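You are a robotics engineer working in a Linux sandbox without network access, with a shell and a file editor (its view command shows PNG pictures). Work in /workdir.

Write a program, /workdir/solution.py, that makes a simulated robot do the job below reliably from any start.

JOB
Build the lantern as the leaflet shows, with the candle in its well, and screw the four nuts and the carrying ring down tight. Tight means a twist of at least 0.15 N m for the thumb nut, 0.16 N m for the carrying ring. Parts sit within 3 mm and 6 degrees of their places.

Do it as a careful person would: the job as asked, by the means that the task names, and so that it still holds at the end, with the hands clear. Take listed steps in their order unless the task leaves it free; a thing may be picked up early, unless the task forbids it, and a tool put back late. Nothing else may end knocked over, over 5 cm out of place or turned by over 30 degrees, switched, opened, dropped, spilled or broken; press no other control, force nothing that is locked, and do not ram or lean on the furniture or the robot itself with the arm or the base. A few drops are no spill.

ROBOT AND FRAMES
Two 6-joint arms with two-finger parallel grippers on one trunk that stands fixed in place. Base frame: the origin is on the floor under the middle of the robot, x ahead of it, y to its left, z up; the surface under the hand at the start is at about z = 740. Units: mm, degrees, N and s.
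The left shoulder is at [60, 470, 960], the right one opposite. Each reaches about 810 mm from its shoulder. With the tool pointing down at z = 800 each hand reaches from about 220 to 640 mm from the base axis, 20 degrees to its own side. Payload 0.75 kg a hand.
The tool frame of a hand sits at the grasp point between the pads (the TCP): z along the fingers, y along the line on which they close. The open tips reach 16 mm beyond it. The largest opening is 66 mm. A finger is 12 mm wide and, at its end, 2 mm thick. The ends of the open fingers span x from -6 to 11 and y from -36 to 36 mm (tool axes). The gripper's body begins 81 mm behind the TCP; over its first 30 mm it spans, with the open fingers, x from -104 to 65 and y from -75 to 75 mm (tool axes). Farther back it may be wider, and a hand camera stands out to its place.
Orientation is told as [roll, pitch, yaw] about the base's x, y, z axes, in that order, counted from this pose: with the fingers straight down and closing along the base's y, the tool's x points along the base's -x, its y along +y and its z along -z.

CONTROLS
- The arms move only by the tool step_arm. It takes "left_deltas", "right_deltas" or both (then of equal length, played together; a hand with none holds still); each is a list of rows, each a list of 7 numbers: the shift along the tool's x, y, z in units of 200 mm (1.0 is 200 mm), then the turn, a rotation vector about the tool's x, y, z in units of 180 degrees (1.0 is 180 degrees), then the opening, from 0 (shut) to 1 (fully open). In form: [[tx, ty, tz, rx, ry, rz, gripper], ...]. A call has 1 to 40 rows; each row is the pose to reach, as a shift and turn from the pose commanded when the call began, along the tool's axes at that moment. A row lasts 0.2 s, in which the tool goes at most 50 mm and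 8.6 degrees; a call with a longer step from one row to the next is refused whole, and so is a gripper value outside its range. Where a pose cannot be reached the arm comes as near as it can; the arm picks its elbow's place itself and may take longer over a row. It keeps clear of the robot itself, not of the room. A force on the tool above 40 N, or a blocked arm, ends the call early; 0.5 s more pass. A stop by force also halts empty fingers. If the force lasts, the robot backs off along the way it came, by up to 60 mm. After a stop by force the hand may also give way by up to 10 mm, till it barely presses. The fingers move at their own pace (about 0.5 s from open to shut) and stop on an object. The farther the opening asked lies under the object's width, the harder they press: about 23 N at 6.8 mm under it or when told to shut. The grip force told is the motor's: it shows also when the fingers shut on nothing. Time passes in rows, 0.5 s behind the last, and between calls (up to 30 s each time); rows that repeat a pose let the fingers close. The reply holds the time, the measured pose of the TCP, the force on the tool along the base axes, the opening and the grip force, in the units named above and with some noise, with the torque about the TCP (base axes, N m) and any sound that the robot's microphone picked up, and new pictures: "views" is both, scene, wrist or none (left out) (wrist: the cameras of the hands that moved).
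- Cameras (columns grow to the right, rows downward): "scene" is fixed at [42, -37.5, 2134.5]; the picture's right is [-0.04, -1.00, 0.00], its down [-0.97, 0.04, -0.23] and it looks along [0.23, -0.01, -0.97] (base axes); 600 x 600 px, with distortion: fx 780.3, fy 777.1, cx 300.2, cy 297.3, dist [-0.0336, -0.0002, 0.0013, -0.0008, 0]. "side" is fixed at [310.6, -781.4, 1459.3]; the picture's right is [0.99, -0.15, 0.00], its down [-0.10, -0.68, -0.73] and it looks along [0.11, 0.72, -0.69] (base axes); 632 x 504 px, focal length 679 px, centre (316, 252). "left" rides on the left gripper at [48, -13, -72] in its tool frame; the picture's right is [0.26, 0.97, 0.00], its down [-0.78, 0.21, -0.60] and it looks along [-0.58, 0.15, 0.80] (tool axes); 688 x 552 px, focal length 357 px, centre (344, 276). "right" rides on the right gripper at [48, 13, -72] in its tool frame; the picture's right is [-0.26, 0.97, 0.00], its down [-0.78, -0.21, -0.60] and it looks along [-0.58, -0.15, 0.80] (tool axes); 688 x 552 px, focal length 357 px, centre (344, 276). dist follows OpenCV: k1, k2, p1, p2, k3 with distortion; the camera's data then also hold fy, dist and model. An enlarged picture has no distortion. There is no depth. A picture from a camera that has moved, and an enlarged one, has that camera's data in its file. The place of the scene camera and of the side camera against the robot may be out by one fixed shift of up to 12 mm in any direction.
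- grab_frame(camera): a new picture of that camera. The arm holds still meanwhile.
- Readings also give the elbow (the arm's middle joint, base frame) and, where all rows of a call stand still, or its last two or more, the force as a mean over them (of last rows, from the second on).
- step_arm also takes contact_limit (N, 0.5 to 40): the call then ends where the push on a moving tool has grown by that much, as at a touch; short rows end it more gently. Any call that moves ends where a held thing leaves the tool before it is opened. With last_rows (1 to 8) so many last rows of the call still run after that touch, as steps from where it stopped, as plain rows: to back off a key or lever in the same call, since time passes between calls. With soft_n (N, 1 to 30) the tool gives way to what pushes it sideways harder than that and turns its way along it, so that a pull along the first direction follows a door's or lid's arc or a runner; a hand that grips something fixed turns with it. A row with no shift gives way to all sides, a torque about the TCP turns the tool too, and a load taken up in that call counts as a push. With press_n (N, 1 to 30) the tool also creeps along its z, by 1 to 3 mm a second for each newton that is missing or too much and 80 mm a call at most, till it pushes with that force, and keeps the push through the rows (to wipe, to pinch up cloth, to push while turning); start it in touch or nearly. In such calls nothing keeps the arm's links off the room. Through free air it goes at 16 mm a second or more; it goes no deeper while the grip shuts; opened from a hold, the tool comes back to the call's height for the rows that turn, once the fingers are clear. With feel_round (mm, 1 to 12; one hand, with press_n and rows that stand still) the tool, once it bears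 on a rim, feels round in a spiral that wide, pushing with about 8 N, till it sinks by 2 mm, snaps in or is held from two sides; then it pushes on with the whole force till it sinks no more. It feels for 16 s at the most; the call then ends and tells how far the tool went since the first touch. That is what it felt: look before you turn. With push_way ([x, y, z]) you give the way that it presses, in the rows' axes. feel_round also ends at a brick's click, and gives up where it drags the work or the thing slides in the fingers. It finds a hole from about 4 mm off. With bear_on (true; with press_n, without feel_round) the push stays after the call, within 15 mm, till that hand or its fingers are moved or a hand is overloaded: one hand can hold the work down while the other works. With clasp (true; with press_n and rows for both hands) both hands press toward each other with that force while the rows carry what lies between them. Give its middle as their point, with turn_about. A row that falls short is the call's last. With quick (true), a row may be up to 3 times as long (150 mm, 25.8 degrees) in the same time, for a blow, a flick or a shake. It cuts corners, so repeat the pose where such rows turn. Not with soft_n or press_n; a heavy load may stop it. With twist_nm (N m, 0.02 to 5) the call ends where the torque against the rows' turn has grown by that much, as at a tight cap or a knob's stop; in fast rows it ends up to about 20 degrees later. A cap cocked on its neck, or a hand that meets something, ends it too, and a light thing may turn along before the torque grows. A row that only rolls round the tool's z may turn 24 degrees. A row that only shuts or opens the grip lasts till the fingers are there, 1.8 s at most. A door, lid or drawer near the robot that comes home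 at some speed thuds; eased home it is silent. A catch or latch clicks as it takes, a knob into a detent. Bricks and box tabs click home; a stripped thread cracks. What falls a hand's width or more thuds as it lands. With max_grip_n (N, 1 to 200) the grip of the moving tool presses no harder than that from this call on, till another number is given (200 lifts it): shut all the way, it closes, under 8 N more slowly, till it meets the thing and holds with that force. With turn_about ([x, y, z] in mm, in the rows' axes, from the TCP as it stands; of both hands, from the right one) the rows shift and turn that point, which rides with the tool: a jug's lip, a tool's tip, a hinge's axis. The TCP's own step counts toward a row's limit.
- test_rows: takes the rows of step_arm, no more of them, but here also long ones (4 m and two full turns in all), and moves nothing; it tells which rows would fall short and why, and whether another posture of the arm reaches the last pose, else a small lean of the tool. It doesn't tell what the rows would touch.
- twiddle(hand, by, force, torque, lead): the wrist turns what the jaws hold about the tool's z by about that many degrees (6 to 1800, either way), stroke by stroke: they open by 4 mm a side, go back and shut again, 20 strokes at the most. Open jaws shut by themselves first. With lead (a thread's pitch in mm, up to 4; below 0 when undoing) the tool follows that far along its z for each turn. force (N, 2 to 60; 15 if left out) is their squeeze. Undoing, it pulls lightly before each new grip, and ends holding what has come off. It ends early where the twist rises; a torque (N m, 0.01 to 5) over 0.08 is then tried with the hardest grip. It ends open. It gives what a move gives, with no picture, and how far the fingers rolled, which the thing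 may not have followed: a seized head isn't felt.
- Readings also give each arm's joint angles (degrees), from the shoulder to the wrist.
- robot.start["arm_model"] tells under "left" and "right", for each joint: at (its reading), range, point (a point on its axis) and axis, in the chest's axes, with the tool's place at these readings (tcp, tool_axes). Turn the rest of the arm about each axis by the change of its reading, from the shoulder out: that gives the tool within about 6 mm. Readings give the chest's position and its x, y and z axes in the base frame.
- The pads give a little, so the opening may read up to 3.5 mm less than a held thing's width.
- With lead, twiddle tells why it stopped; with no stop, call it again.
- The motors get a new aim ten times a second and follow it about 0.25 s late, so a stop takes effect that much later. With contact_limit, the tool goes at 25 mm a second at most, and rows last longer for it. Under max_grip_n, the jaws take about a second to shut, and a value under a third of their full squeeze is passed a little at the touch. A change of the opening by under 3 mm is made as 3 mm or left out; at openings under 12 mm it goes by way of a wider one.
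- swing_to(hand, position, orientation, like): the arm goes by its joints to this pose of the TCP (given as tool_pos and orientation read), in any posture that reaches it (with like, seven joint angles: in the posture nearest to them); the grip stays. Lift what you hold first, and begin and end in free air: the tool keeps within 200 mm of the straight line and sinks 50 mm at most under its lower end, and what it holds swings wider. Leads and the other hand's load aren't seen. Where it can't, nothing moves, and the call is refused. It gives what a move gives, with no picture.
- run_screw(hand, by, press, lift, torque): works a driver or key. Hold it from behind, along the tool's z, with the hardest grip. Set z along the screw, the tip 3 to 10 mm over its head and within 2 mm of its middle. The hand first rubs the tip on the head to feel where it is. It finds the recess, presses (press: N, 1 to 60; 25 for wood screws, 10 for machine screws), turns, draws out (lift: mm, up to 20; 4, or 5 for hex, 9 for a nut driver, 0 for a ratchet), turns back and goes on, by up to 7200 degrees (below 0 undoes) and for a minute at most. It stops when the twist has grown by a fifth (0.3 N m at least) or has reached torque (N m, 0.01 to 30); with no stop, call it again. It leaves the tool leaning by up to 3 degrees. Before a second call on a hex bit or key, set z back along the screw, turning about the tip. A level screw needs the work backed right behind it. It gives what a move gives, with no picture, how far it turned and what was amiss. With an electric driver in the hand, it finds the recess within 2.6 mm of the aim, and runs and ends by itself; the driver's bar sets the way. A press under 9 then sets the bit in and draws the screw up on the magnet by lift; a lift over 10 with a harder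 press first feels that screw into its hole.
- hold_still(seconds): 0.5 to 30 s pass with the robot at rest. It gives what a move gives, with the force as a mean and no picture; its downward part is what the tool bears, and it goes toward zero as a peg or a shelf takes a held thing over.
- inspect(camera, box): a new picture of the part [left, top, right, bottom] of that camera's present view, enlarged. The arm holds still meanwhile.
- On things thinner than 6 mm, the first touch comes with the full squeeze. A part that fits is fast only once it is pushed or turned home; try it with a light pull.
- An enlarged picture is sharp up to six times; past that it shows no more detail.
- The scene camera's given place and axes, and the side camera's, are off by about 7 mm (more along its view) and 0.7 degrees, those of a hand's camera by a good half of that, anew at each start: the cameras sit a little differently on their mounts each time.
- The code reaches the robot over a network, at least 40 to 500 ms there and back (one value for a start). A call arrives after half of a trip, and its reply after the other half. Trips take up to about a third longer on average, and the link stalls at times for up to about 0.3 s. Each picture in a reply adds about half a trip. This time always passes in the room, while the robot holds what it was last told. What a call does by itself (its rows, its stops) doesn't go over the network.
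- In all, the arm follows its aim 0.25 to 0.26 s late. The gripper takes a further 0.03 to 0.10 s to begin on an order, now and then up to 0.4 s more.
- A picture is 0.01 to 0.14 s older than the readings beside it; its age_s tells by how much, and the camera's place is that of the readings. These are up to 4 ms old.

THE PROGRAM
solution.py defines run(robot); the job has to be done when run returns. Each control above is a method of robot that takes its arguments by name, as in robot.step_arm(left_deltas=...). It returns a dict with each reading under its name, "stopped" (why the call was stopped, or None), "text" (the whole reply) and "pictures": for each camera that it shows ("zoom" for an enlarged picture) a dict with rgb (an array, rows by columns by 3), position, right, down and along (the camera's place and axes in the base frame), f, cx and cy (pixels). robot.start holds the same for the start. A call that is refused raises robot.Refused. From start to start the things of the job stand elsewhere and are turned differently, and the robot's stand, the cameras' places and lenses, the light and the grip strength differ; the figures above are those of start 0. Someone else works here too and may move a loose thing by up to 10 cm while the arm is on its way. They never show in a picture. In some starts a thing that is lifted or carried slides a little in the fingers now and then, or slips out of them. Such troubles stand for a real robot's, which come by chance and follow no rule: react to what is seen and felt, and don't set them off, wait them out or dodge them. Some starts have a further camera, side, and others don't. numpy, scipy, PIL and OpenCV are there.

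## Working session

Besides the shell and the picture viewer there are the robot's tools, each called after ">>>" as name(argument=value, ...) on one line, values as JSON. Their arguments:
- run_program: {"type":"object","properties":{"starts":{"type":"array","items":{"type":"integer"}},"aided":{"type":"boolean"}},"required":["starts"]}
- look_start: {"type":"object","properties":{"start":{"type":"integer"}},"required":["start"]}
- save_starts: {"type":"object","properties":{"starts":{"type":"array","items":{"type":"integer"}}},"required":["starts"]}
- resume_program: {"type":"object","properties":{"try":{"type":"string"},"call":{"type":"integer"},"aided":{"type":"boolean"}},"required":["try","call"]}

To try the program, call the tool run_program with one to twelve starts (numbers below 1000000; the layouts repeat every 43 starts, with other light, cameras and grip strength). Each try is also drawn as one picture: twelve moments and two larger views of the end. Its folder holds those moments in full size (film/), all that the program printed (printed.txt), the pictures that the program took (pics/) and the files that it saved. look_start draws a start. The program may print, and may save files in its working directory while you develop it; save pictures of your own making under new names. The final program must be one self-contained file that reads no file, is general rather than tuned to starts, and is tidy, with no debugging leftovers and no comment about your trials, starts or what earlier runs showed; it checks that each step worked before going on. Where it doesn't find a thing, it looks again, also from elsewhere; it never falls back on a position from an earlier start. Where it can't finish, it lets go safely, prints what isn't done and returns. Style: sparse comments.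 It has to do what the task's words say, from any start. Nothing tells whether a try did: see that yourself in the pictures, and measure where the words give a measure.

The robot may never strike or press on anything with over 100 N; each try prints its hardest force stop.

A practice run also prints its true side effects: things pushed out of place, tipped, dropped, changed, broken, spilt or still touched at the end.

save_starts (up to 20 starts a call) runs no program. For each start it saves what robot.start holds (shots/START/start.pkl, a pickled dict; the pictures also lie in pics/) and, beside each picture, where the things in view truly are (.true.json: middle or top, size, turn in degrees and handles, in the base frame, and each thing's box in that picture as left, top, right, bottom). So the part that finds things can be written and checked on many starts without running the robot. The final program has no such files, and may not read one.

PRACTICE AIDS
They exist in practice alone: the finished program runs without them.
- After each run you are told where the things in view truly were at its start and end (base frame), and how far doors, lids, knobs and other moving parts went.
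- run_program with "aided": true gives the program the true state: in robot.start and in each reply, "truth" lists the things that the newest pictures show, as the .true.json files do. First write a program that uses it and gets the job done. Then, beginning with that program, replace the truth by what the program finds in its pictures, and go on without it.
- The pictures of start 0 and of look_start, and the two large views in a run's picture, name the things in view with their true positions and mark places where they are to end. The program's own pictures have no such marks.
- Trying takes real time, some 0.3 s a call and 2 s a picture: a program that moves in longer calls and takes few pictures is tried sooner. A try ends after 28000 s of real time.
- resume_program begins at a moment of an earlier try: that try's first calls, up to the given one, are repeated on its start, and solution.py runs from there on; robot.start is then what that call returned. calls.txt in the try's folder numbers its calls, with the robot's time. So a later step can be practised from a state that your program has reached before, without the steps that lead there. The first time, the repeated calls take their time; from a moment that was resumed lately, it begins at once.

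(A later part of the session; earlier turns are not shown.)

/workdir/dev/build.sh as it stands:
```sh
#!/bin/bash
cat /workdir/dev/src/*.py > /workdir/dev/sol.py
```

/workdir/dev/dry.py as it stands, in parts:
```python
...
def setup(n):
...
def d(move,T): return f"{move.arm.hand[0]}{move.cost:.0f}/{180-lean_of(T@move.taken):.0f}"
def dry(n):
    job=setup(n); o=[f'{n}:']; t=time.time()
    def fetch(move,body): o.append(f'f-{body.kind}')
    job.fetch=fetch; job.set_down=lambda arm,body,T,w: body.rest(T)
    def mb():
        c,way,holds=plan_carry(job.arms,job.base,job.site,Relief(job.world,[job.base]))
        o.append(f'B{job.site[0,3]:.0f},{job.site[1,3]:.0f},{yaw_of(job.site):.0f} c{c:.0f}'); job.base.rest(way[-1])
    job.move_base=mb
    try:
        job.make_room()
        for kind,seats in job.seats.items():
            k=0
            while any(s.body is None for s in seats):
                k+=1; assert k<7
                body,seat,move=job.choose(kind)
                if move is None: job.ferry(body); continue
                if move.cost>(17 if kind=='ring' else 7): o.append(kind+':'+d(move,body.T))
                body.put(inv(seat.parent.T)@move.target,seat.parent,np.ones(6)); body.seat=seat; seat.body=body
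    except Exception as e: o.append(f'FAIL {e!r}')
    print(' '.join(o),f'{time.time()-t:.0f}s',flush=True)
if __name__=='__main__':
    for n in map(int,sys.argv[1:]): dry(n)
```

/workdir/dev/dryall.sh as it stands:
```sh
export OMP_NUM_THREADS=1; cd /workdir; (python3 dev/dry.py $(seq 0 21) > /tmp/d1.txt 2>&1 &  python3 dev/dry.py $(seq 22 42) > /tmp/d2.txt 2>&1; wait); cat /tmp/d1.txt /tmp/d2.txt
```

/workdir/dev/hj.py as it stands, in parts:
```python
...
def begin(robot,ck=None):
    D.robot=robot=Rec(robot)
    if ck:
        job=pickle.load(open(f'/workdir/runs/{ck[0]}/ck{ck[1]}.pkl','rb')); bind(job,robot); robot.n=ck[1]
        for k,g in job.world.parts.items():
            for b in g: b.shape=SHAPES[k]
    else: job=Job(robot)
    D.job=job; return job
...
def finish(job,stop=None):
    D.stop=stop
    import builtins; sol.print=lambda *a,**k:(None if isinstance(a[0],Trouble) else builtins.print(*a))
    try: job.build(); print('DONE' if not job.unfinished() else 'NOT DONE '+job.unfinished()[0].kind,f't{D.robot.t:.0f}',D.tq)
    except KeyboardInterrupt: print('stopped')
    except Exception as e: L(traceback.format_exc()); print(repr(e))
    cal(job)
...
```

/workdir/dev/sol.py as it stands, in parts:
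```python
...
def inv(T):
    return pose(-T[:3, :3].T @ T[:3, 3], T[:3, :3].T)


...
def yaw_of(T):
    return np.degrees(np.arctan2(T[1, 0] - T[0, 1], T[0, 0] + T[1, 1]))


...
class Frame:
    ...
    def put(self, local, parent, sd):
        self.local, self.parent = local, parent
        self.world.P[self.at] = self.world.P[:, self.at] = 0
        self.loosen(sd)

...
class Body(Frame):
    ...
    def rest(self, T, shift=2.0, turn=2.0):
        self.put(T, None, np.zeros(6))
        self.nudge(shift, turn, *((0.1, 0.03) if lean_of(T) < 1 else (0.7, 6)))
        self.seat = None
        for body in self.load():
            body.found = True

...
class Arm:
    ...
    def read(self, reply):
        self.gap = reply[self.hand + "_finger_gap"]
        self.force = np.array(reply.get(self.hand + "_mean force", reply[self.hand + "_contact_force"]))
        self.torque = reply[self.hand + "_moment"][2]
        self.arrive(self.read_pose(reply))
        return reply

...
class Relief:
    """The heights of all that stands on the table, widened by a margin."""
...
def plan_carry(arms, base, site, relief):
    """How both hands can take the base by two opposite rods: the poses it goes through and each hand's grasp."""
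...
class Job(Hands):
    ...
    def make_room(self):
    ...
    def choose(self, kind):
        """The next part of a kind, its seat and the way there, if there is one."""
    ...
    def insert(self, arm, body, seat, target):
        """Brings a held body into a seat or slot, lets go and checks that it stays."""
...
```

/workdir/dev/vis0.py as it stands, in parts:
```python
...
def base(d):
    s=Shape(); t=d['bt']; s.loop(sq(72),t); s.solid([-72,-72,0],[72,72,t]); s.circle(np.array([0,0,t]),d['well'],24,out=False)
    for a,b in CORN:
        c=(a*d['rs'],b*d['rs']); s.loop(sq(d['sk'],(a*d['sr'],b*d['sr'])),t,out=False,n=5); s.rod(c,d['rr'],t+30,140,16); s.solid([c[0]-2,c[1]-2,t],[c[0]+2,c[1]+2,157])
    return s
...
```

```bash
cd /workdir; cat dev/src/80_job*; cat dev/h.py; cat dev/lg
```

```text
# ---------------------------------------------------------------- the lantern

TIGHT = 0.185


class Job(Hands):
    def __init__(self, robot):
        super().__init__(robot)
        self.seats = self.world.seats
        self.site, self.surveyed, self.sited = None, False, False

    def survey(self):
        parts = [body for kind in BIG + SMALL for body in self.world.parts[kind]]
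        self.park(*self.arms)
        sights = [self.sight(name) for name in self.cameras]
        for sight in sights:
            self.discover(sight, parts[:4])
        self.search(parts[:4], any_way=False)
        any(sight.find_leaflet() for sight in sights)
        for sight in sights:
            self.discover(sight, parts)
        self.front = sights[0].table_front()
        for post in self.world.parts["post"]:
            self.read_grooves(post, sights[0].close_up([post]), sights[0].camera)
        for arm in self.arms:
            self.calibrate(arm)
        self.search(parts, any_way=False)
        self.map_table()
        self.surveyed = True

    def site_costs(self, sites):
        """How awkward it is to screw at each of these poses of the base, and how near other things are."""
        world = self.world
        small = [body for kind in SMALL for body in world.parts[kind]]
        relief = Relief(world, [self.base] + small)
        foot = Solid(box((-72, -72, 0), (72, 72, 1))).skin(24) @ sites[:, :3, :3].transpose(0, 2, 1) + sites[:, None, :3, 3]
        costs = sum(weight * (relief.height(foot, margin).max(1) > TABLE + 1)
                    for margin, weight in ((10, 1000), (26, 3), (44, 1)))
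        costs = costs + 1000 * (foot[..., 0].min(1) < self.front) * (norm(sites[:, :3, 3] - self.base.p) > 1)
        for body in small:
            inside = abs(np.einsum("nji,nj->ni", sites[:, :3, :3], body.middle - sites[:, :3, 3])[:, :2]).max(1)
            costs = costs + 1.5 * (inside < 100 + body.shape.solids[0].radius)
        for point in [(50 * a, 50 * b, 185) for a, b in CORNERS] + [(0, 0, 255)]:
            at = sites[:, :3, :3] @ point + sites[:, :3, 3]
            costs = costs + np.min([arm.strain(upright(arm, at)) for arm in self.arms], 0)
        return costs

    def choose_site(self):
        """Where the lantern is best built."""
        here = self.base.T
        places = grid((240, here[1, 3] - 140), (480, here[1, 3] + 140), 10).reshape(-1, 3)
        sites = np.array([here] + [flat(*p, yaw) for p in places for yaw in range(0, 90, 15)])
        costs = self.site_costs(sites) + norm(sites[:, :3, 3] - here[:3, 3]) / 120 - 5 * (np.arange(len(sites)) == 0)
        picked = [k for k in np.argsort(costs)[:600:4] if costs[k] < 500]
        sites, costs = sites[picked], costs[picked]
        for kind in ("post", "pane", "roof"):
            targets = [T for site in sites for T, _ in self.seat_targets(kind, site)]
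            bodies = self.world.parts[kind]
            table = np.array([least_costs(self.arms, body, targets, self.seats[kind][0].entry + 12) for body in bodies])
            table = table.reshape(len(bodies), len(sites), len(bodies), -1).min(3).transpose(1, 0, 2)
            costs = costs + [0.7 * t[linear_sum_assignment(t)].sum() for t in table]
        best, least = here, np.inf
        for k in np.argsort(costs)[:15]:
            if costs[k] < least:
                carry = plan_carry(self.arms, self.base, sites[k], self.cleared(sites[k]))[0] if picked[k] else 5
                if costs[k] + 0.3 * (carry - 5) < least:
                    best, least = sites[k], costs[k] + 0.3 * (carry - 5)
        return best

    def in_the_way(self, site):
        """The small parts that lie on the site, or too near it to be taken later."""
        found = []
        for body in (b for kind in SMALL for b in self.world.parts[kind]):
            gap = abs(apply(inv(site) @ body.T, body.shape.points)[:, :2]).max(1).min() - 72
            if gap < 14 or (gap < 90 and not self.can_take(body, body.T, site)):
                found.append(body)
        return found

    def cleared(self, site):
        small = [b for kind in SMALL for b in self.world.parts[kind]]
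        return Relief(self.world, [self.base] + [b for b in small if abs(apply(inv(site), b.middle)[:2]).max() < 100])

    def seat_targets(self, kind, site=None):
        """The poses that a part of this kind may be brought to, with the lantern at site, and their seats."""
        found = []
        for seat in self.seats[kind]:
            local = seat.local if seat.parent is self.base else self.seats["roof"][0].local @ seat.local
            if seat.body is None:
                found += [(T, seat) for T in seat.targets(seat.T if site is None else site @ local)]
        return found

    def can_take(self, body, T, site=None):
        """The best move of a body from T to its seat: now, or once the lantern stands at site."""
        targets = [T for T, _ in self.seat_targets(body.kind, site)]
        before = Relief(self.world, [body] + [self.base] * (site is not None), site)
        after = before if site is None else Relief(self.world, self.world.bodies)
        return plan_move(self.arms, body, T, targets[::1 + len(targets) // 30], self.seats[body.kind][0].entry + 12, before, after, True)

    def make_room(self):
        self.search([body for kind in BIG + SMALL for body in self.world.parts[kind]])
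        self.site = self.choose_site()
        for body in self.in_the_way(self.site):
            self.ferry(body)
        if norm(self.site[:3, 3] - self.base.p) > 3:
            self.move_base()
        self.site, self.sited = None, True

    def ferry(self, body):
        """Sets a part down at a free place from which it can be brought to its seat."""
        site = self.site
        before, after = Relief(self.world, [body]), Relief(self.world, [body], site)
        ways = ways_to_rest(body.kind)
        rest = ways[0][0] if body.kind != "ring" or lean_of(body.T) > 30 else ways[1][0]
        rest = shifted(rest, -apply(rest, body.shape.middle) * (1, 1, 0))
        size = norm(apply(rest, body.shape.points)[:, :2]).max()
        places = self.places[after.height(self.places, int(size) + 18) < TABLE + 1]
        costs = (norm(places - body.p) / 150 + np.min([arm.strain(upright(arm, places + 20 * Z)) for arm in self.arms], 0).clip(0, 9)
                 + sum((after.height(places, int(size) + margin) > TABLE + 30) * 1.0 for margin in (36, 60, 90)))
        options, tried = [], []
        for place in places[np.argsort(costs)]:
            if len(options) >= 4 or len(tried) >= 30:
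                break
            if all(norm(place - other) > 40 for other in tried):
                tried.append(place)
                targets = [flat(*place, yaw) @ rest for yaw in range(0, 360, 30)]
                if body.kind == "ring":
                    targets = [T for T in targets if self.can_take(body, T, site)]
                move = targets and plan_move(self.arms, body, body.T, targets, 25, before, after)
                onward = move and self.can_take(body, move.target, site)
                if onward:
                    options.append((0.5 * move.cost + onward.cost, move))
        if not options:
            raise Trouble(f"there is no place to set the {body.kind} down")
        move = min(options, key=lambda option: option[0])[1]
        self.reach_for(move, body)
        self.close_on(move, body)
        self.lift(move.arm, body)
        self.set_down(move.arm, body, move.target)

    def rerack(self, pane):
        """Moves a pane to a slot of the rack from which it can be brought to its seat."""
        relief, options = Relief(self.world, [pane]), []
        for slot in self.world.slots["pane"]:
            move = slot.empty and plan_move(self.arms, pane, pane.T, slot.targets(), 30, relief, relief)
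            onward = move and self.can_take(pane, move.target)
            if onward:
                options.append((0.5 * move.cost + onward.cost, move, slot))
        if not options:
            raise Trouble("a pane cannot be reached")
        _, move, slot = min(options, key=lambda option: option[0])
        self.reach_for(move, pane)
        self.close_on(move, pane)
        self.insert(move.arm, pane, slot, move.target)

    def move_base(self):
        """Carries the base to the site with both hands."""
        base, grasps = self.base, GRASPS["base"]
        _, way, holds = plan_carry(self.arms, base, self.site, Relief(self.world, [base]))
        if way is None:
            raise Trouble("the base cannot be carried")
        for arm, G in zip(self.arms, holds):
            arm.opening = grasps.opening
            self.approach(arm, base, shifted(base.T @ G, 45 * Z), alone=arm is self.arms[0])
        way[0], way[1] = base.T, shifted(base.T, (way[1][2, 3] - TABLE) * Z)
        goals = [base.T @ G for G in holds]
        play({arm: arm.line(T, 12) for arm, T in zip(self.arms, goals)})
        for arm, T in zip(self.arms, goals):
            arm.settle(T, PAD, 1.2, 3)
        for arm in self.arms:
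            arm.shut(grasps.width)
            self.check_hold(arm, base)
        way = [between(A, B, t) for A, B in zip(way, way[1:]) for t in np.linspace(0, 1, 2 + int(norm(B[:3, 3] - A[:3, 3]) / 8))[1:]]
        stopped = play({arm: [arm.solve(T @ G) for T in way + way[-1:]] for arm, G in zip(self.arms, holds)}, free=False)
        base.rest(level(between(*(arm.T @ inv(G) for arm, G in zip(self.arms, holds)), 0.5), ways_to_rest("base")), 4, 2)
        for arm in self.arms:
            arm.play([arm.q], free=False)
            arm.grip(grasps.opening)
        play({arm: arm.line(shifted(arm.T, 45 * Z), 12) for arm in self.arms})
        if not any([self.look(arm, base) for arm in self.arms]) or stopped:
            raise Trouble("the base did not arrive")

    def choose(self, kind):
        """The next part of a kind, its seat and the way there, if there is one."""
        loose = [b for b in self.world.parts[kind] if b.seat is None]
        self.search(loose)
        loose.sort(key=lambda b: norm(b.p - shoulder(self.nearest_arm(b.p).hand)))
        seats = [seat for seat in self.seats[kind] if seat.body is None]
        rise = seats[0].entry + 12
        table = np.array([[least_costs(self.arms, body, seat.targets(), rise).min() for seat in seats] for body in loose])
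        pairs = [(body, seat) for body in loose for seat in seats if norm((body.p - seat.T[:3, 3])[:2]) < 15]
        pairs += [(body, seats[k]) for body, k in zip(loose, linear_sum_assignment(table)[1])]
        for body, seat in pairs + [(body, seat) for body in loose for seat in seats]:
            relief = Relief(self.world, [body])
            move = plan_move(self.arms, body, body.T, seat.targets(), rise, relief, relief, True)
            if move:
                return body, seat, move
        return loose[0], None, None

    def install(self, kind):
        body, seat, move = self.choose(kind)
        if move is None:
            return self.rerack(body) if kind == "pane" else self.ferry(body)
        self.reach_for(move, body)
        if not seat.takes(body):
            self.close_on(move, body)
            self.insert(move.arm, body, seat, move.target)
        body.attach(seat.parent)
        self.world.assume(body, seat.nearest(body), (0.5, 0.5, 20 if seat.thread else 0.05, 0.2, 0.2, 2))
        body.seat = seat

    def insert(self, arm, body, seat, target):
        """Brings a held body into a seat or slot, lets go and checks that it stays."""
        if not seat.guides(body):
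            self.lift(arm, body)
            self.travel(arm, shifted(target, (seat.T[2, 3] + seat.entry + 12 - target[2, 3]) * Z) @ inv(body.local))
            if not self.watch(arm, body, seat):
                self.peek(arm, body, seat)
            self.enter(arm, body, seat)
        if not seat.thread:
            self.lower(arm, body, seat)
        self.let_go(arm, body, arm.width + 10)
        body.attach(seat.parent)
        body.loosen((0.7, 0.7, 1.5, 0.7, 0.7, 1))
        seat.parent.nudge(1, 0.7) if seat.parent.parent is None else self.base.nudge(1, 0.7)
        if not self.look(arm, body):
            self.refind(arm, body)
        if not seat.takes(body):
            raise Trouble(f"the {body.kind} does not sit in its place")

    def watch(self, arm, body, seat):
        """Measures a held body against what it goes into. Tells whether that showed."""
        self.check_hold(arm, body)
        holder = seat.parent.parent or seat.parent
        holder.nudge(1.0, 0.7)
        for by in (1, 4, 9):
            self.slacken(body, by)
            self.look(arm, body)
            if body in self.seen:
                return holder in self.seen
        raise Trouble(f"the {body.kind} was not seen in the hand")

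    def peek(self, arm, body, seat):
        """Steps back to see past a held body."""
        here, holder = arm.T, seat.parent.parent or seat.parent
        back = -unit(arm.camera.T[:3, 2] * (1, 1, 0))
        for far in (90, 150):
            self.travel(arm, arm.pose_at(raised(arm, shifted(here, far * back), here[2, 3] + 5)))
            holder.nudge(far / 30, far / 50)
            if self.look(arm, holder):
                return self.travel(arm, self.over(body, seat, seat.entry + 12))
        raise Trouble(f"the {holder.kind} was not seen")

    @staticmethod
    def over(body, seat, height):
        """The tool's pose with the held body so high above its seat."""
        return shifted(seat.nearest(body), height * Z) @ inv(body.local)

    def enter(self, arm, body, seat):
        """Sways a held body on the rod, grooves or well until it sinks in."""
        twist_by, depth, ease = 2.0 * (body.kind in ("pane", "roof")), 4.5 if seat.entry > 12 else 2.5, 0
        for attempt in range(14):
            foot = body.local[:3, 3]
            arm.settle(self.over(body, seat, seat.entry + 5), foot, 1.3, 3)
            T = self.over(body, seat, seat.entry + ease)
            arm.sway(T, foot, (0.5, 3.5), (2, min(5 + attempt, 9)), (0, twist_by), lead_in=arm.line(T, 2))
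            ease += np.clip((arm.force[2] - 4.5) / 3, -1, 1.5)
            for _ in range(3):
                bearing = arm.force[2] > 4.5
                self.watch(arm, body, seat)
                if seat.guides(body) and seat.sunk(body) > depth:
                    return
                if bearing or seat.sunk(body) > depth:
                    break
                T = self.over(body, seat, seat.entry - seat.sunk(body) - 2)
                arm.sway(T, foot, (1, 3), (1.5, 3), (0, twist_by / 2), 6, arm.line(T, 2))
            for _ in range(3):
                if seat.miss(body)[2] < seat.entry + 7:
                    arm.move(shifted(arm.T, (seat.entry + 14 - seat.miss(body)[2]) * Z), step=6)
            self.watch(arm, body, seat)
        raise Trouble(f"the {body.kind} did not go in")

    def lower(self, arm, body, seat):
        """Slides a held body down its guide and works it home."""
        for attempt in range(14):
            height, middle = seat.miss(body)[2], apply(body.local, body.shape.middle)
            T = self.over(body, seat, max(height - 3, 0) if body.kind == "post" else 0)
            if height > 16:
                arm.move(self.over(body, seat, 8), step=12, free=False, contact_limit=14)
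            elif body.kind != "post" or height < 3.3:
                arm.sway(self.over(body, seat, 0), middle, (1, 3), (0, 1.5), rows=4, lead_in=arm.line(T, 3))
            elif attempt % 2 or attempt == 0:
                arm.sway(self.over(body, seat, 5), middle, (0, 2.5), (1, 3), (2.5, 1), 18, arm.line(T, 3))
            else:
                arm.grip(arm.width + 4)
                arm.sway(arm.T, middle, (0, 0), (5, 5))
                arm.move(T)
                arm.grip(0)
                body.loosen((0.5, 0.5, 3, 1, 1, 1))
            self.watch(arm, body, seat)
            if seat.miss(body)[2] < 1.5:
                return
            if norm(seat.miss(body)[:2]) > 8:
                break
        raise Trouble(f"the {body.kind} did not go home")

    @staticmethod
    def stroke_start(arm, seat, height=0.0):
        """The tool's pose with the wrist wound back and its axis on that of a nut or the ring."""
        body, way = seat.body, SIDE[arm.hand]
        at = apply(seat.T, (0, 0, max(seat.miss(body)[2], 0) + height + (5.5 if body.kind == "ring" else 7)))
        q = arm.solve(upright(arm, at) @ arm.wrist.local @ arm.tool.local)
        q[5] = -158 * way
        if body.kind == "ring":
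            askew = wrap(yaw_of(arm.pose_at(q) @ TOOL_DOWN) - yaw_of(body.T) - 68, 180) + 68
            q[5] += way * np.clip(askew, 0, 136)
        return arm.pose_at(q)

    def screw(self, seat):
        """Turns a nut or the ring down stroke by stroke, and then tightens it slowly."""
        body, ring = seat.body, seat.kind == "ring"
        arm = min(self.arms, key=lambda arm: arm.strain(upright(arm, body.p + 20 * Z)))
        width, opening, span, clear = (24, 50, 180, 55) if ring else (20.5, 31, 316, 26)
        arm.opening, stopped = opening, None
        self.approach(arm, body, self.stroke_start(arm, seat, clear))
        arm.move(self.stroke_start(arm, seat, 4), step=12)
        for _ in range(18):
            arm.settle(self.stroke_start(arm, seat), PAD, 1.2, 4)
            arm.shut(width)
            self.check_hold(arm, body)
            start = arm.q[5]
            twisted = self.tighten(arm) if stopped else 0
            stopped = twisted > 0.1 if stopped else arm.roll(span, 12, twist_nm=0.15)
            by = abs(arm.q[5] - start)
            body.local = body.local @ flat(0, 0, -by / 360, -by)
            body.loosen((0.2, 0.2, 0.5, 0.3, 0.3, 4 + 6 * bool(stopped)))
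            arm.grip(opening)
            if twisted < TIGHT:
                arm.roll(-by, 23.5)
            self.base.nudge(1.5, 1 + 3 * bool(stopped))
            if not self.look(arm, body):
                self.refind(arm, body)
            if twisted >= TIGHT and seat.holds(body):
                seat.tight = True
                return arm.rise(clear + 20)
        raise Trouble(f"the {body.kind} did not come tight")

    @staticmethod
    def tighten(arm):
        """Turns on in small steps until the twist is ample or the pads slip. Returns the twist held."""
        torques = []
        while len(torques) < 10 and (len(torques) < 3 or np.mean(torques[-3:]) < TIGHT + 0.035):
            arm.roll(4, 1.5)
            torques.append(arm.torque)
        return np.convolve(torques, np.ones(3) / 3, "valid").max()

    def put_back(self, arm, body):
        slots = [slot for slot in self.world.slots.get(body.kind, []) if slot.empty]
        slot = min(slots, key=lambda slot: norm(slot.T[:3, 3] - self.origin[:3, 3]), default=None)
        if slot and norm(slot.T[:3, 3] - self.origin[:3, 3]) < 15:
            self.insert(arm, body, slot, self.origin)
        elif self.origin[2, 3] < TABLE + 25:
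            self.set_down(arm, body, self.origin)
        else:
            self.insert(arm, body, min(self.seats[body.kind], key=lambda seat: norm(seat.T[:3, 3] - self.origin[:3, 3])), self.origin)

    def free_hands(self):
        """Leaves a held part on its guide or where it came from, and raises the hands."""
        for arm in self.arms:
            body = arm.held
            if body and not arm.gripping:
                body.forget()
            elif body and any(seat.guides(body) for seat in self.seats[body.kind] + self.world.slots.get(body.kind, [])):
                self.let_go(arm, body, arm.width + 10)
                body.attach(self.base if norm((body.p - self.base.p)[:2]) < 90 else None)
                body.loosen((1, 1, 8, 2, 2, 2))
                self.look(arm, body)
            elif body:
                self.put_back(arm, body)
            if arm.opening == 0:
                arm.play([arm.q], free=False)
                arm.grip(min(arm.gap + 12, MAX_GAP))
                arm.rise(50)

    def recover(self):
        self.free_hands()
        self.park(*self.arms)
        if self.base.found:
            self.base.nudge(3, 2)
            sight = self.sight("scene")
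            if not sight.confirms(self.base, 0.5):
                sight.track(self.base)

    def unfinished(self):
        return [seat for seats in self.seats.values() for seat in seats if not seat.done]

    def advance(self):
        kind = self.unfinished()[0].kind
        started = [seat for seat in self.unfinished() if seat.body is not None]
        if not self.surveyed:
            self.survey()
        elif not self.sited:
            self.make_room()
        elif started:
            self.screw(started[0])
        else:
            self.install(kind)

    def build(self):
        step, setbacks = self.advance, 0
        while self.unfinished() and setbacks < 12:
            try:
                step()
                step = self.advance
            except Trouble as trouble:
                print(trouble)
                setbacks += 1
                step = self.advance if isinstance(trouble, Moved) else self.recover
        self.park(*self.arms)


def run(robot):
    Job(robot).build()
# dev harness
import sys,pickle,json; sys.path.insert(0,'/workdir/dev')
from sol import *
import sol
np.set_printoptions(precision=2,suppress=True,linewidth=170)
KIND={'lantern base':'base','grooved corner post':'post','lantern pane':'pane','flameless pillar candle':'candle','lantern roof':'roof','copper cowl':'cowl','thumb nut':'nut'}
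def true_poses(truth):
    out=[]
    for t in truth:
        k=KIND.get(t['name'])
        if k: out.append((k,flat(*t['centre'][:2],t['foot_top_z'][0],t['yaw']),t))
    return out
def saved(s):
    st=pickle.load(open(f'/workdir/shots/{s}/start.pkl','rb')); truth={}
    for c in st['pictures']:
        for t in json.load(open(f'/workdir/shots/{s}/pics/000_{c}.true.json'))['things']: truth[t['name'],tuple(t['centre'])]=t
    tp=true_poses(truth.values()); c=np.mean([T[:3,3] for k,T,_ in tp if k=='pane'],0)
    return st,tp+[('rack',flat(c[0],c[1],740),0),('board',flat(c[0]+40,c[1]-365,740),0)]
def draw(im,view,cam,b,col=(0,255,0)):
    P=b.shape.outline(apply(inv(b.T),cam.p))[0]; P=apply(inv(cam.T)@b.T,P)
    for u in view.pixels(P[P[:,2]>10]):
        if abs(u).max()<3000: cv2.circle(im,(int(u[0]*8),int(u[1]*8)),5,col,-1,cv2.LINE_AA,3)
def down(p,yaw=0,tilt=0,toward=0):
    return pose(p,rot(tilt*np.cross(-Z,heading(toward)))@rot((0,0,yaw))@TOOL_DOWN)
def aim_camera(arm,target,dist,toward,slope,v=-0.35):
    """tool pose whose camera sees target at picture height v, from the given direction"""
    ray=heading(toward)*np.cos(np.radians(slope))-Z*np.sin(np.radians(slope))
    best=None
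    for roll in range(0,360,15):
        a=arm.camera.local[:3,:3]@unit([0,v,1]); k=np.cross(a,ray); R=rot(ray*roll)@rot(unit(k)*np.degrees(np.arccos(a@ray)))
        T=pose(target-ray*dist-R@arm.camera.local[:3,3],R); q=arm.solve(T)
        if (q<LOWEST).any() or (q>HIGHEST).any(): continue
        c=T[2,2]*100+abs(q[5])*.1
        if best is None or c<best[0]: best=c,T
N=[0]
def overlay(view,fits,name=None,scale=1):
    im=view.rgb[...,::-1].copy(); im=(255*(im/255.)**.75).astype(np.uint8)
    if scale!=1: im=cv2.resize(im,None,fx=scale,fy=scale,interpolation=cv2.INTER_CUBIC)
    for f in fits:
        for (u,v),h in zip(f.uv,f.hit): cv2.circle(im,(int(((u+.5)*scale-.5)*8),int(((v+.5)*scale-.5)*8)),6,((0,255,0) if f.good else (255,200,0)) if h else (0,0,255),-1,cv2.LINE_AA,3)
    cv2.imwrite(name or f'o{N[0]:03d}.png',im); N[0]+=1
def keep(world,arm,v,tag):
    pickle.dump(dict(rgb=v.rgb,f=v.f,c=v.c,cam=arm.camera.T,tool=arm.T,gap=arm.gap,hand=arm.hand,tag=tag,bodies=[(b.kind,b.T) for b in world.bodies]),open(f'k{N[0]:03d}.pkl','wb')); cv2.imwrite(f'k{N[0]:03d}.png',v.rgb[...,::-1]); N[0]+=1
USUAL=('time_s','left_','right_','chest','left joints','right joints')
class Logged:
    def __init__(s,robot):
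        s.r=robot; s.start=robot.start; s.Refused=robot.Refused; s.f=open('log.txt','w'); s.n=0; s.t0=time.time()
    def note(s,*a): print(*a,file=s.f,flush=True)
    def __getattr__(s,name):
        def call(**k):
            s.n+=1
            h='left' if 'left_deltas' in k or k.get('hand')=='left' else 'right'
            rows=k.get(h+'_deltas'); o={a:b for a,b in k.items() if 'deltas' not in a}
            head=f"#{s.n} [{time.time()-s.t0:.0f}] {name.replace('step_arm',h[0].upper())} {o or ''}"
            if rows: head+=f" {len(rows)}r {np.round(np.array(rows[-1])*[200,200,200,180,180,180,66],1).tolist()}"
            try: r=getattr(s.r,name)(**k)
            except Exception as e: s.note(head,'REFUSED',e); raise
            if h+'_tool_pos' in r:
                head+=f" -> t{r['time_s']} {r[h+'_tool_pos']} {r[h+'_orientation']} F{r.get(h+'_mean force',r[h+'_contact_force'])} M{r[h+'_moment']} gap {r[h+'_finger_gap']} g{r[h+'_grip_force']}"
                ex=[l for l in r['text'].split('\n') if not l.startswith(USUAL)]
                if ex: head+='\n      ! '+' | '.join(ex)
            if name not in('grab_frame','inspect'): s.note(head)
            return r
        return call
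def spy(robot,p,w=40,cam='side',name=None):
    c=robot.start['pictures'][cam]; v=View(c); u=v.pixels(apply(inv(v.told),p)); u=np.clip(u,w+1,(v.w-w-1,v.h-w-1))
    r=robot.inspect(camera=cam,box=[int(u[0]-w),int(u[1]-w),int(u[0]+w),int(u[1]+w)])
    cv2.imwrite(name or f'o{N[0]:03d}.png',(255*(r['pictures']['zoom']['rgb'][...,::-1]/255.)**.75).astype(np.uint8)); N[0]+=1
    return r
def go(a,T,z=1030):
    up=lambda T:a.solve(pose([*T[:2,3],max(T[2,3],z)],T[:3,:3]))
    path=a.curve([up(a.T),up(T),a.solve(T)]); return a.play(path+path[-1:])
def err(a,b,target): return untwist(inv(target)@b.T)
def rows(l,g): return [[*map(float,np.array(x,float)/(200,200,200,180,180,180)),g/66] for x in l]
def spy0(robot,p,w=40,cam='side',st=0):
    c=pickle.load(open(f'/workdir/shots/{st}/start.pkl','rb'))['pictures'][cam]; v=View(c); u=v.pixels(apply(inv(v.told),p)); u=np.clip(u,w+1,(v.w-w-1,v.h-w-1))
    r=robot.inspect(camera=cam,box=[int(u[0]-w),int(u[1]-w),int(u[0]+w),int(u[1]+w)])
    cv2.imwrite(f'o{N[0]:03d}.png',(255*(r['pictures']['zoom']['rgb'][...,::-1]/255.)**.75).astype(np.uint8)); N[0]+=1
    return r
#!/bin/bash
# lg RUN [from] [to] [-s]: log without step lines (or with, -s), between call numbers
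awk -v a=${2:-0} -v b=${3:-99999} -v s=$4 '/^#[0-9]/{n=substr($1,2)+0; if(s&&n>=a&&n<=b){$2="";print}; next} n>=a&&n<=b{ sub(/^ +/,""); print (s?"":n" ") $0}' /workdir/runs/$1/log.txt | sed -E 's/, /,/g; s/\.0([],])/\1/g' | cut -c1-${W:-200}
```

```bash
cd /workdir; cat > solution.py <<'E'
import sys; sys.path.insert(0,'/workdir/dev')
from hj import *
def run(robot): finish(begin(robot))
E
python3 - <<'E'
s=open('/workdir/dev/dry.py').read()
a=s.index('def dry(n):'); b=s.index("if __name__")
s=s[:a]+'''def dry(n):
    job=setup(n); o=[f'{n}:']; t=time.time()
    job.search=lambda *a,**k:None
    job.reach_for=lambda move,body:o.append(f'f-{body.kind}')
    job.close_on=job.lift=lambda *a:None
    job.set_down=lambda arm,body,T: body.rest(T)
    job.insert=lambda arm,body,slot,T: body.put(inv(slot.parent.T)@T,slot.parent,np.ones(6))
    def mb():
        c,way,holds=plan_carry(job.arms,job.base,job.site,Relief(job.world,[job.base]))
        o.append(f'B{job.site[0,3]:.0f},{job.site[1,3]:.0f},{yaw_of(job.site):.0f} c{c:.0f}'); job.base.rest(way[-1])
    job.move_base=mb
    try:
        job.make_room()
        for kind,seats in job.seats.items():
            k=0
            while any(s.body is None for s in seats):
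                k+=1; assert k<9
                body,seat,move=job.choose(kind)
                if move is None: (job.rerack if kind=='pane' else job.ferry)(body); continue
                if move.cost>(17 if kind=='ring' else 7): o.append(kind+':'+d(move,body.T))
                body.put(inv(seat.parent.T)@move.target,seat.parent,np.ones(6)); body.seat=seat
    except Exception as e: o.append(f'FAIL {e!r}')
    print(' '.join(o),f'{time.time()-t:.0f}s',flush=True)
'''+s[b:]
open('/workdir/dev/dry.py','w').write(s)
E
bash dev/build.sh; time bash dev/dryall.sh
```

```text
0: f-nut f-nut B280,-17,0 c5 11s
1: f-ring B310,-1,75 c4 11s
2: f-nut B290,7,75 c5 f-ring 13s
3: B280,-22,0 c5 pane:l7/22 f-ring 11s
4: f-candle B320,16,0 c6 nut:r10/39 6s
5: f-cowl B270,-9,0 c6 ring:l18/28 12s
6: f-nut f-nut f-ring B320,-17,0 c7 pane:l9/31 nut:r9/39 11s
7: B400,81,45 c9 post:r7/22 post:r15/46 post:r12/46 post:r10/39 f-candle FAIL Trouble('a pane cannot be reached') 4s
8: B320,-10,0 c6 pane:l7/22 6s
9: f-ring B270,-3,0 c4 12s
10: f-nut f-candle f-ring 13s
11: f-ring B270,-11,0 c9 candle:r11/22 12s
12: B290,-29,0 c6 pane:l12/39 f-ring 11s
13: f-cowl B290,-61,0 c8 pane:r8/22 11s
14: f-nut f-nut f-ring B320,-10,0 c7 pane:l7/22 10s
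15: B330,18,0 c6 post:r7/22 5s
16: f-nut B270,-3,0 c6 f-ring 12s
17: f-nut B320,-32,0 c8 pane:l12/39 nut:r10/39 7s
18: f-candle f-nut B280,-60,0 c5 f-ring 13s
19: f-candle pane:r7/22 pane:r10/39 11s
20: f-cowl f-nut f-ring B280,-11,0 c7 14s
21: f-nut B320,22,0 c4 post:r7/22 7s
22: f-nut f-nut B290,-32,0 c7 pane:l12/39 10s
23: f-cowl B310,-119,75 c5 f-candle pane:l8/22 f-ring 16s
24: f-cowl f-nut B280,-15,0 c6 11s
25: f-nut B270,-13,0 c5 ring:r17/16 9s
26: f-ring B310,-21,75 c5 12s
27: B270,7,0 c6 9s
28: B370,-126,0 c7 candle:r7/22 pane:r8/31 pane:l9/31 pane:l21/46 f-pane pane:r10/31 cowl:l7/39 nut:r8/39 nut:r8/39 5s
29: f-nut f-nut f-ring B340,-84,75 c5 f-candle pane:r20/39 pane:l11/39 16s
30: f-ring B270,-12,0 c4 f-candle 13s
31: B320,-10,0 c5 pane:l9/22 cowl:r30/46 6s
32: B290,-12,75 c5 9s
33: f-cowl f-nut f-ring B290,-28,0 c6 pane:l10/31 14s
34: f-cowl B280,-8,0 c5 10s
35: f-candle f-nut B320,22,0 c6 post:r7/22 8s
36: B310,-18,75 c6 9s
37: f-candle f-nut f-nut f-ring B270,-22,0 c6 15s
38: f-nut f-nut B270,-28,0 c9 pane:l9/31 12s
39: f-nut f-nut B300,13,60 c6 f-ring 16s
40: f-nut f-nut B300,-85,60 c7 f-candle f-ring 16s
41: f-cowl B370,75,0 c12 post:r8/31 post:r13/46 post:r7/31 pane:l11/39 f-nut f-ring 8s
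42: f-nut B270,-8,0 c4 f-ring 11s
real	4m1.515s
user	7m7.168s
sys	0m32.154s
```

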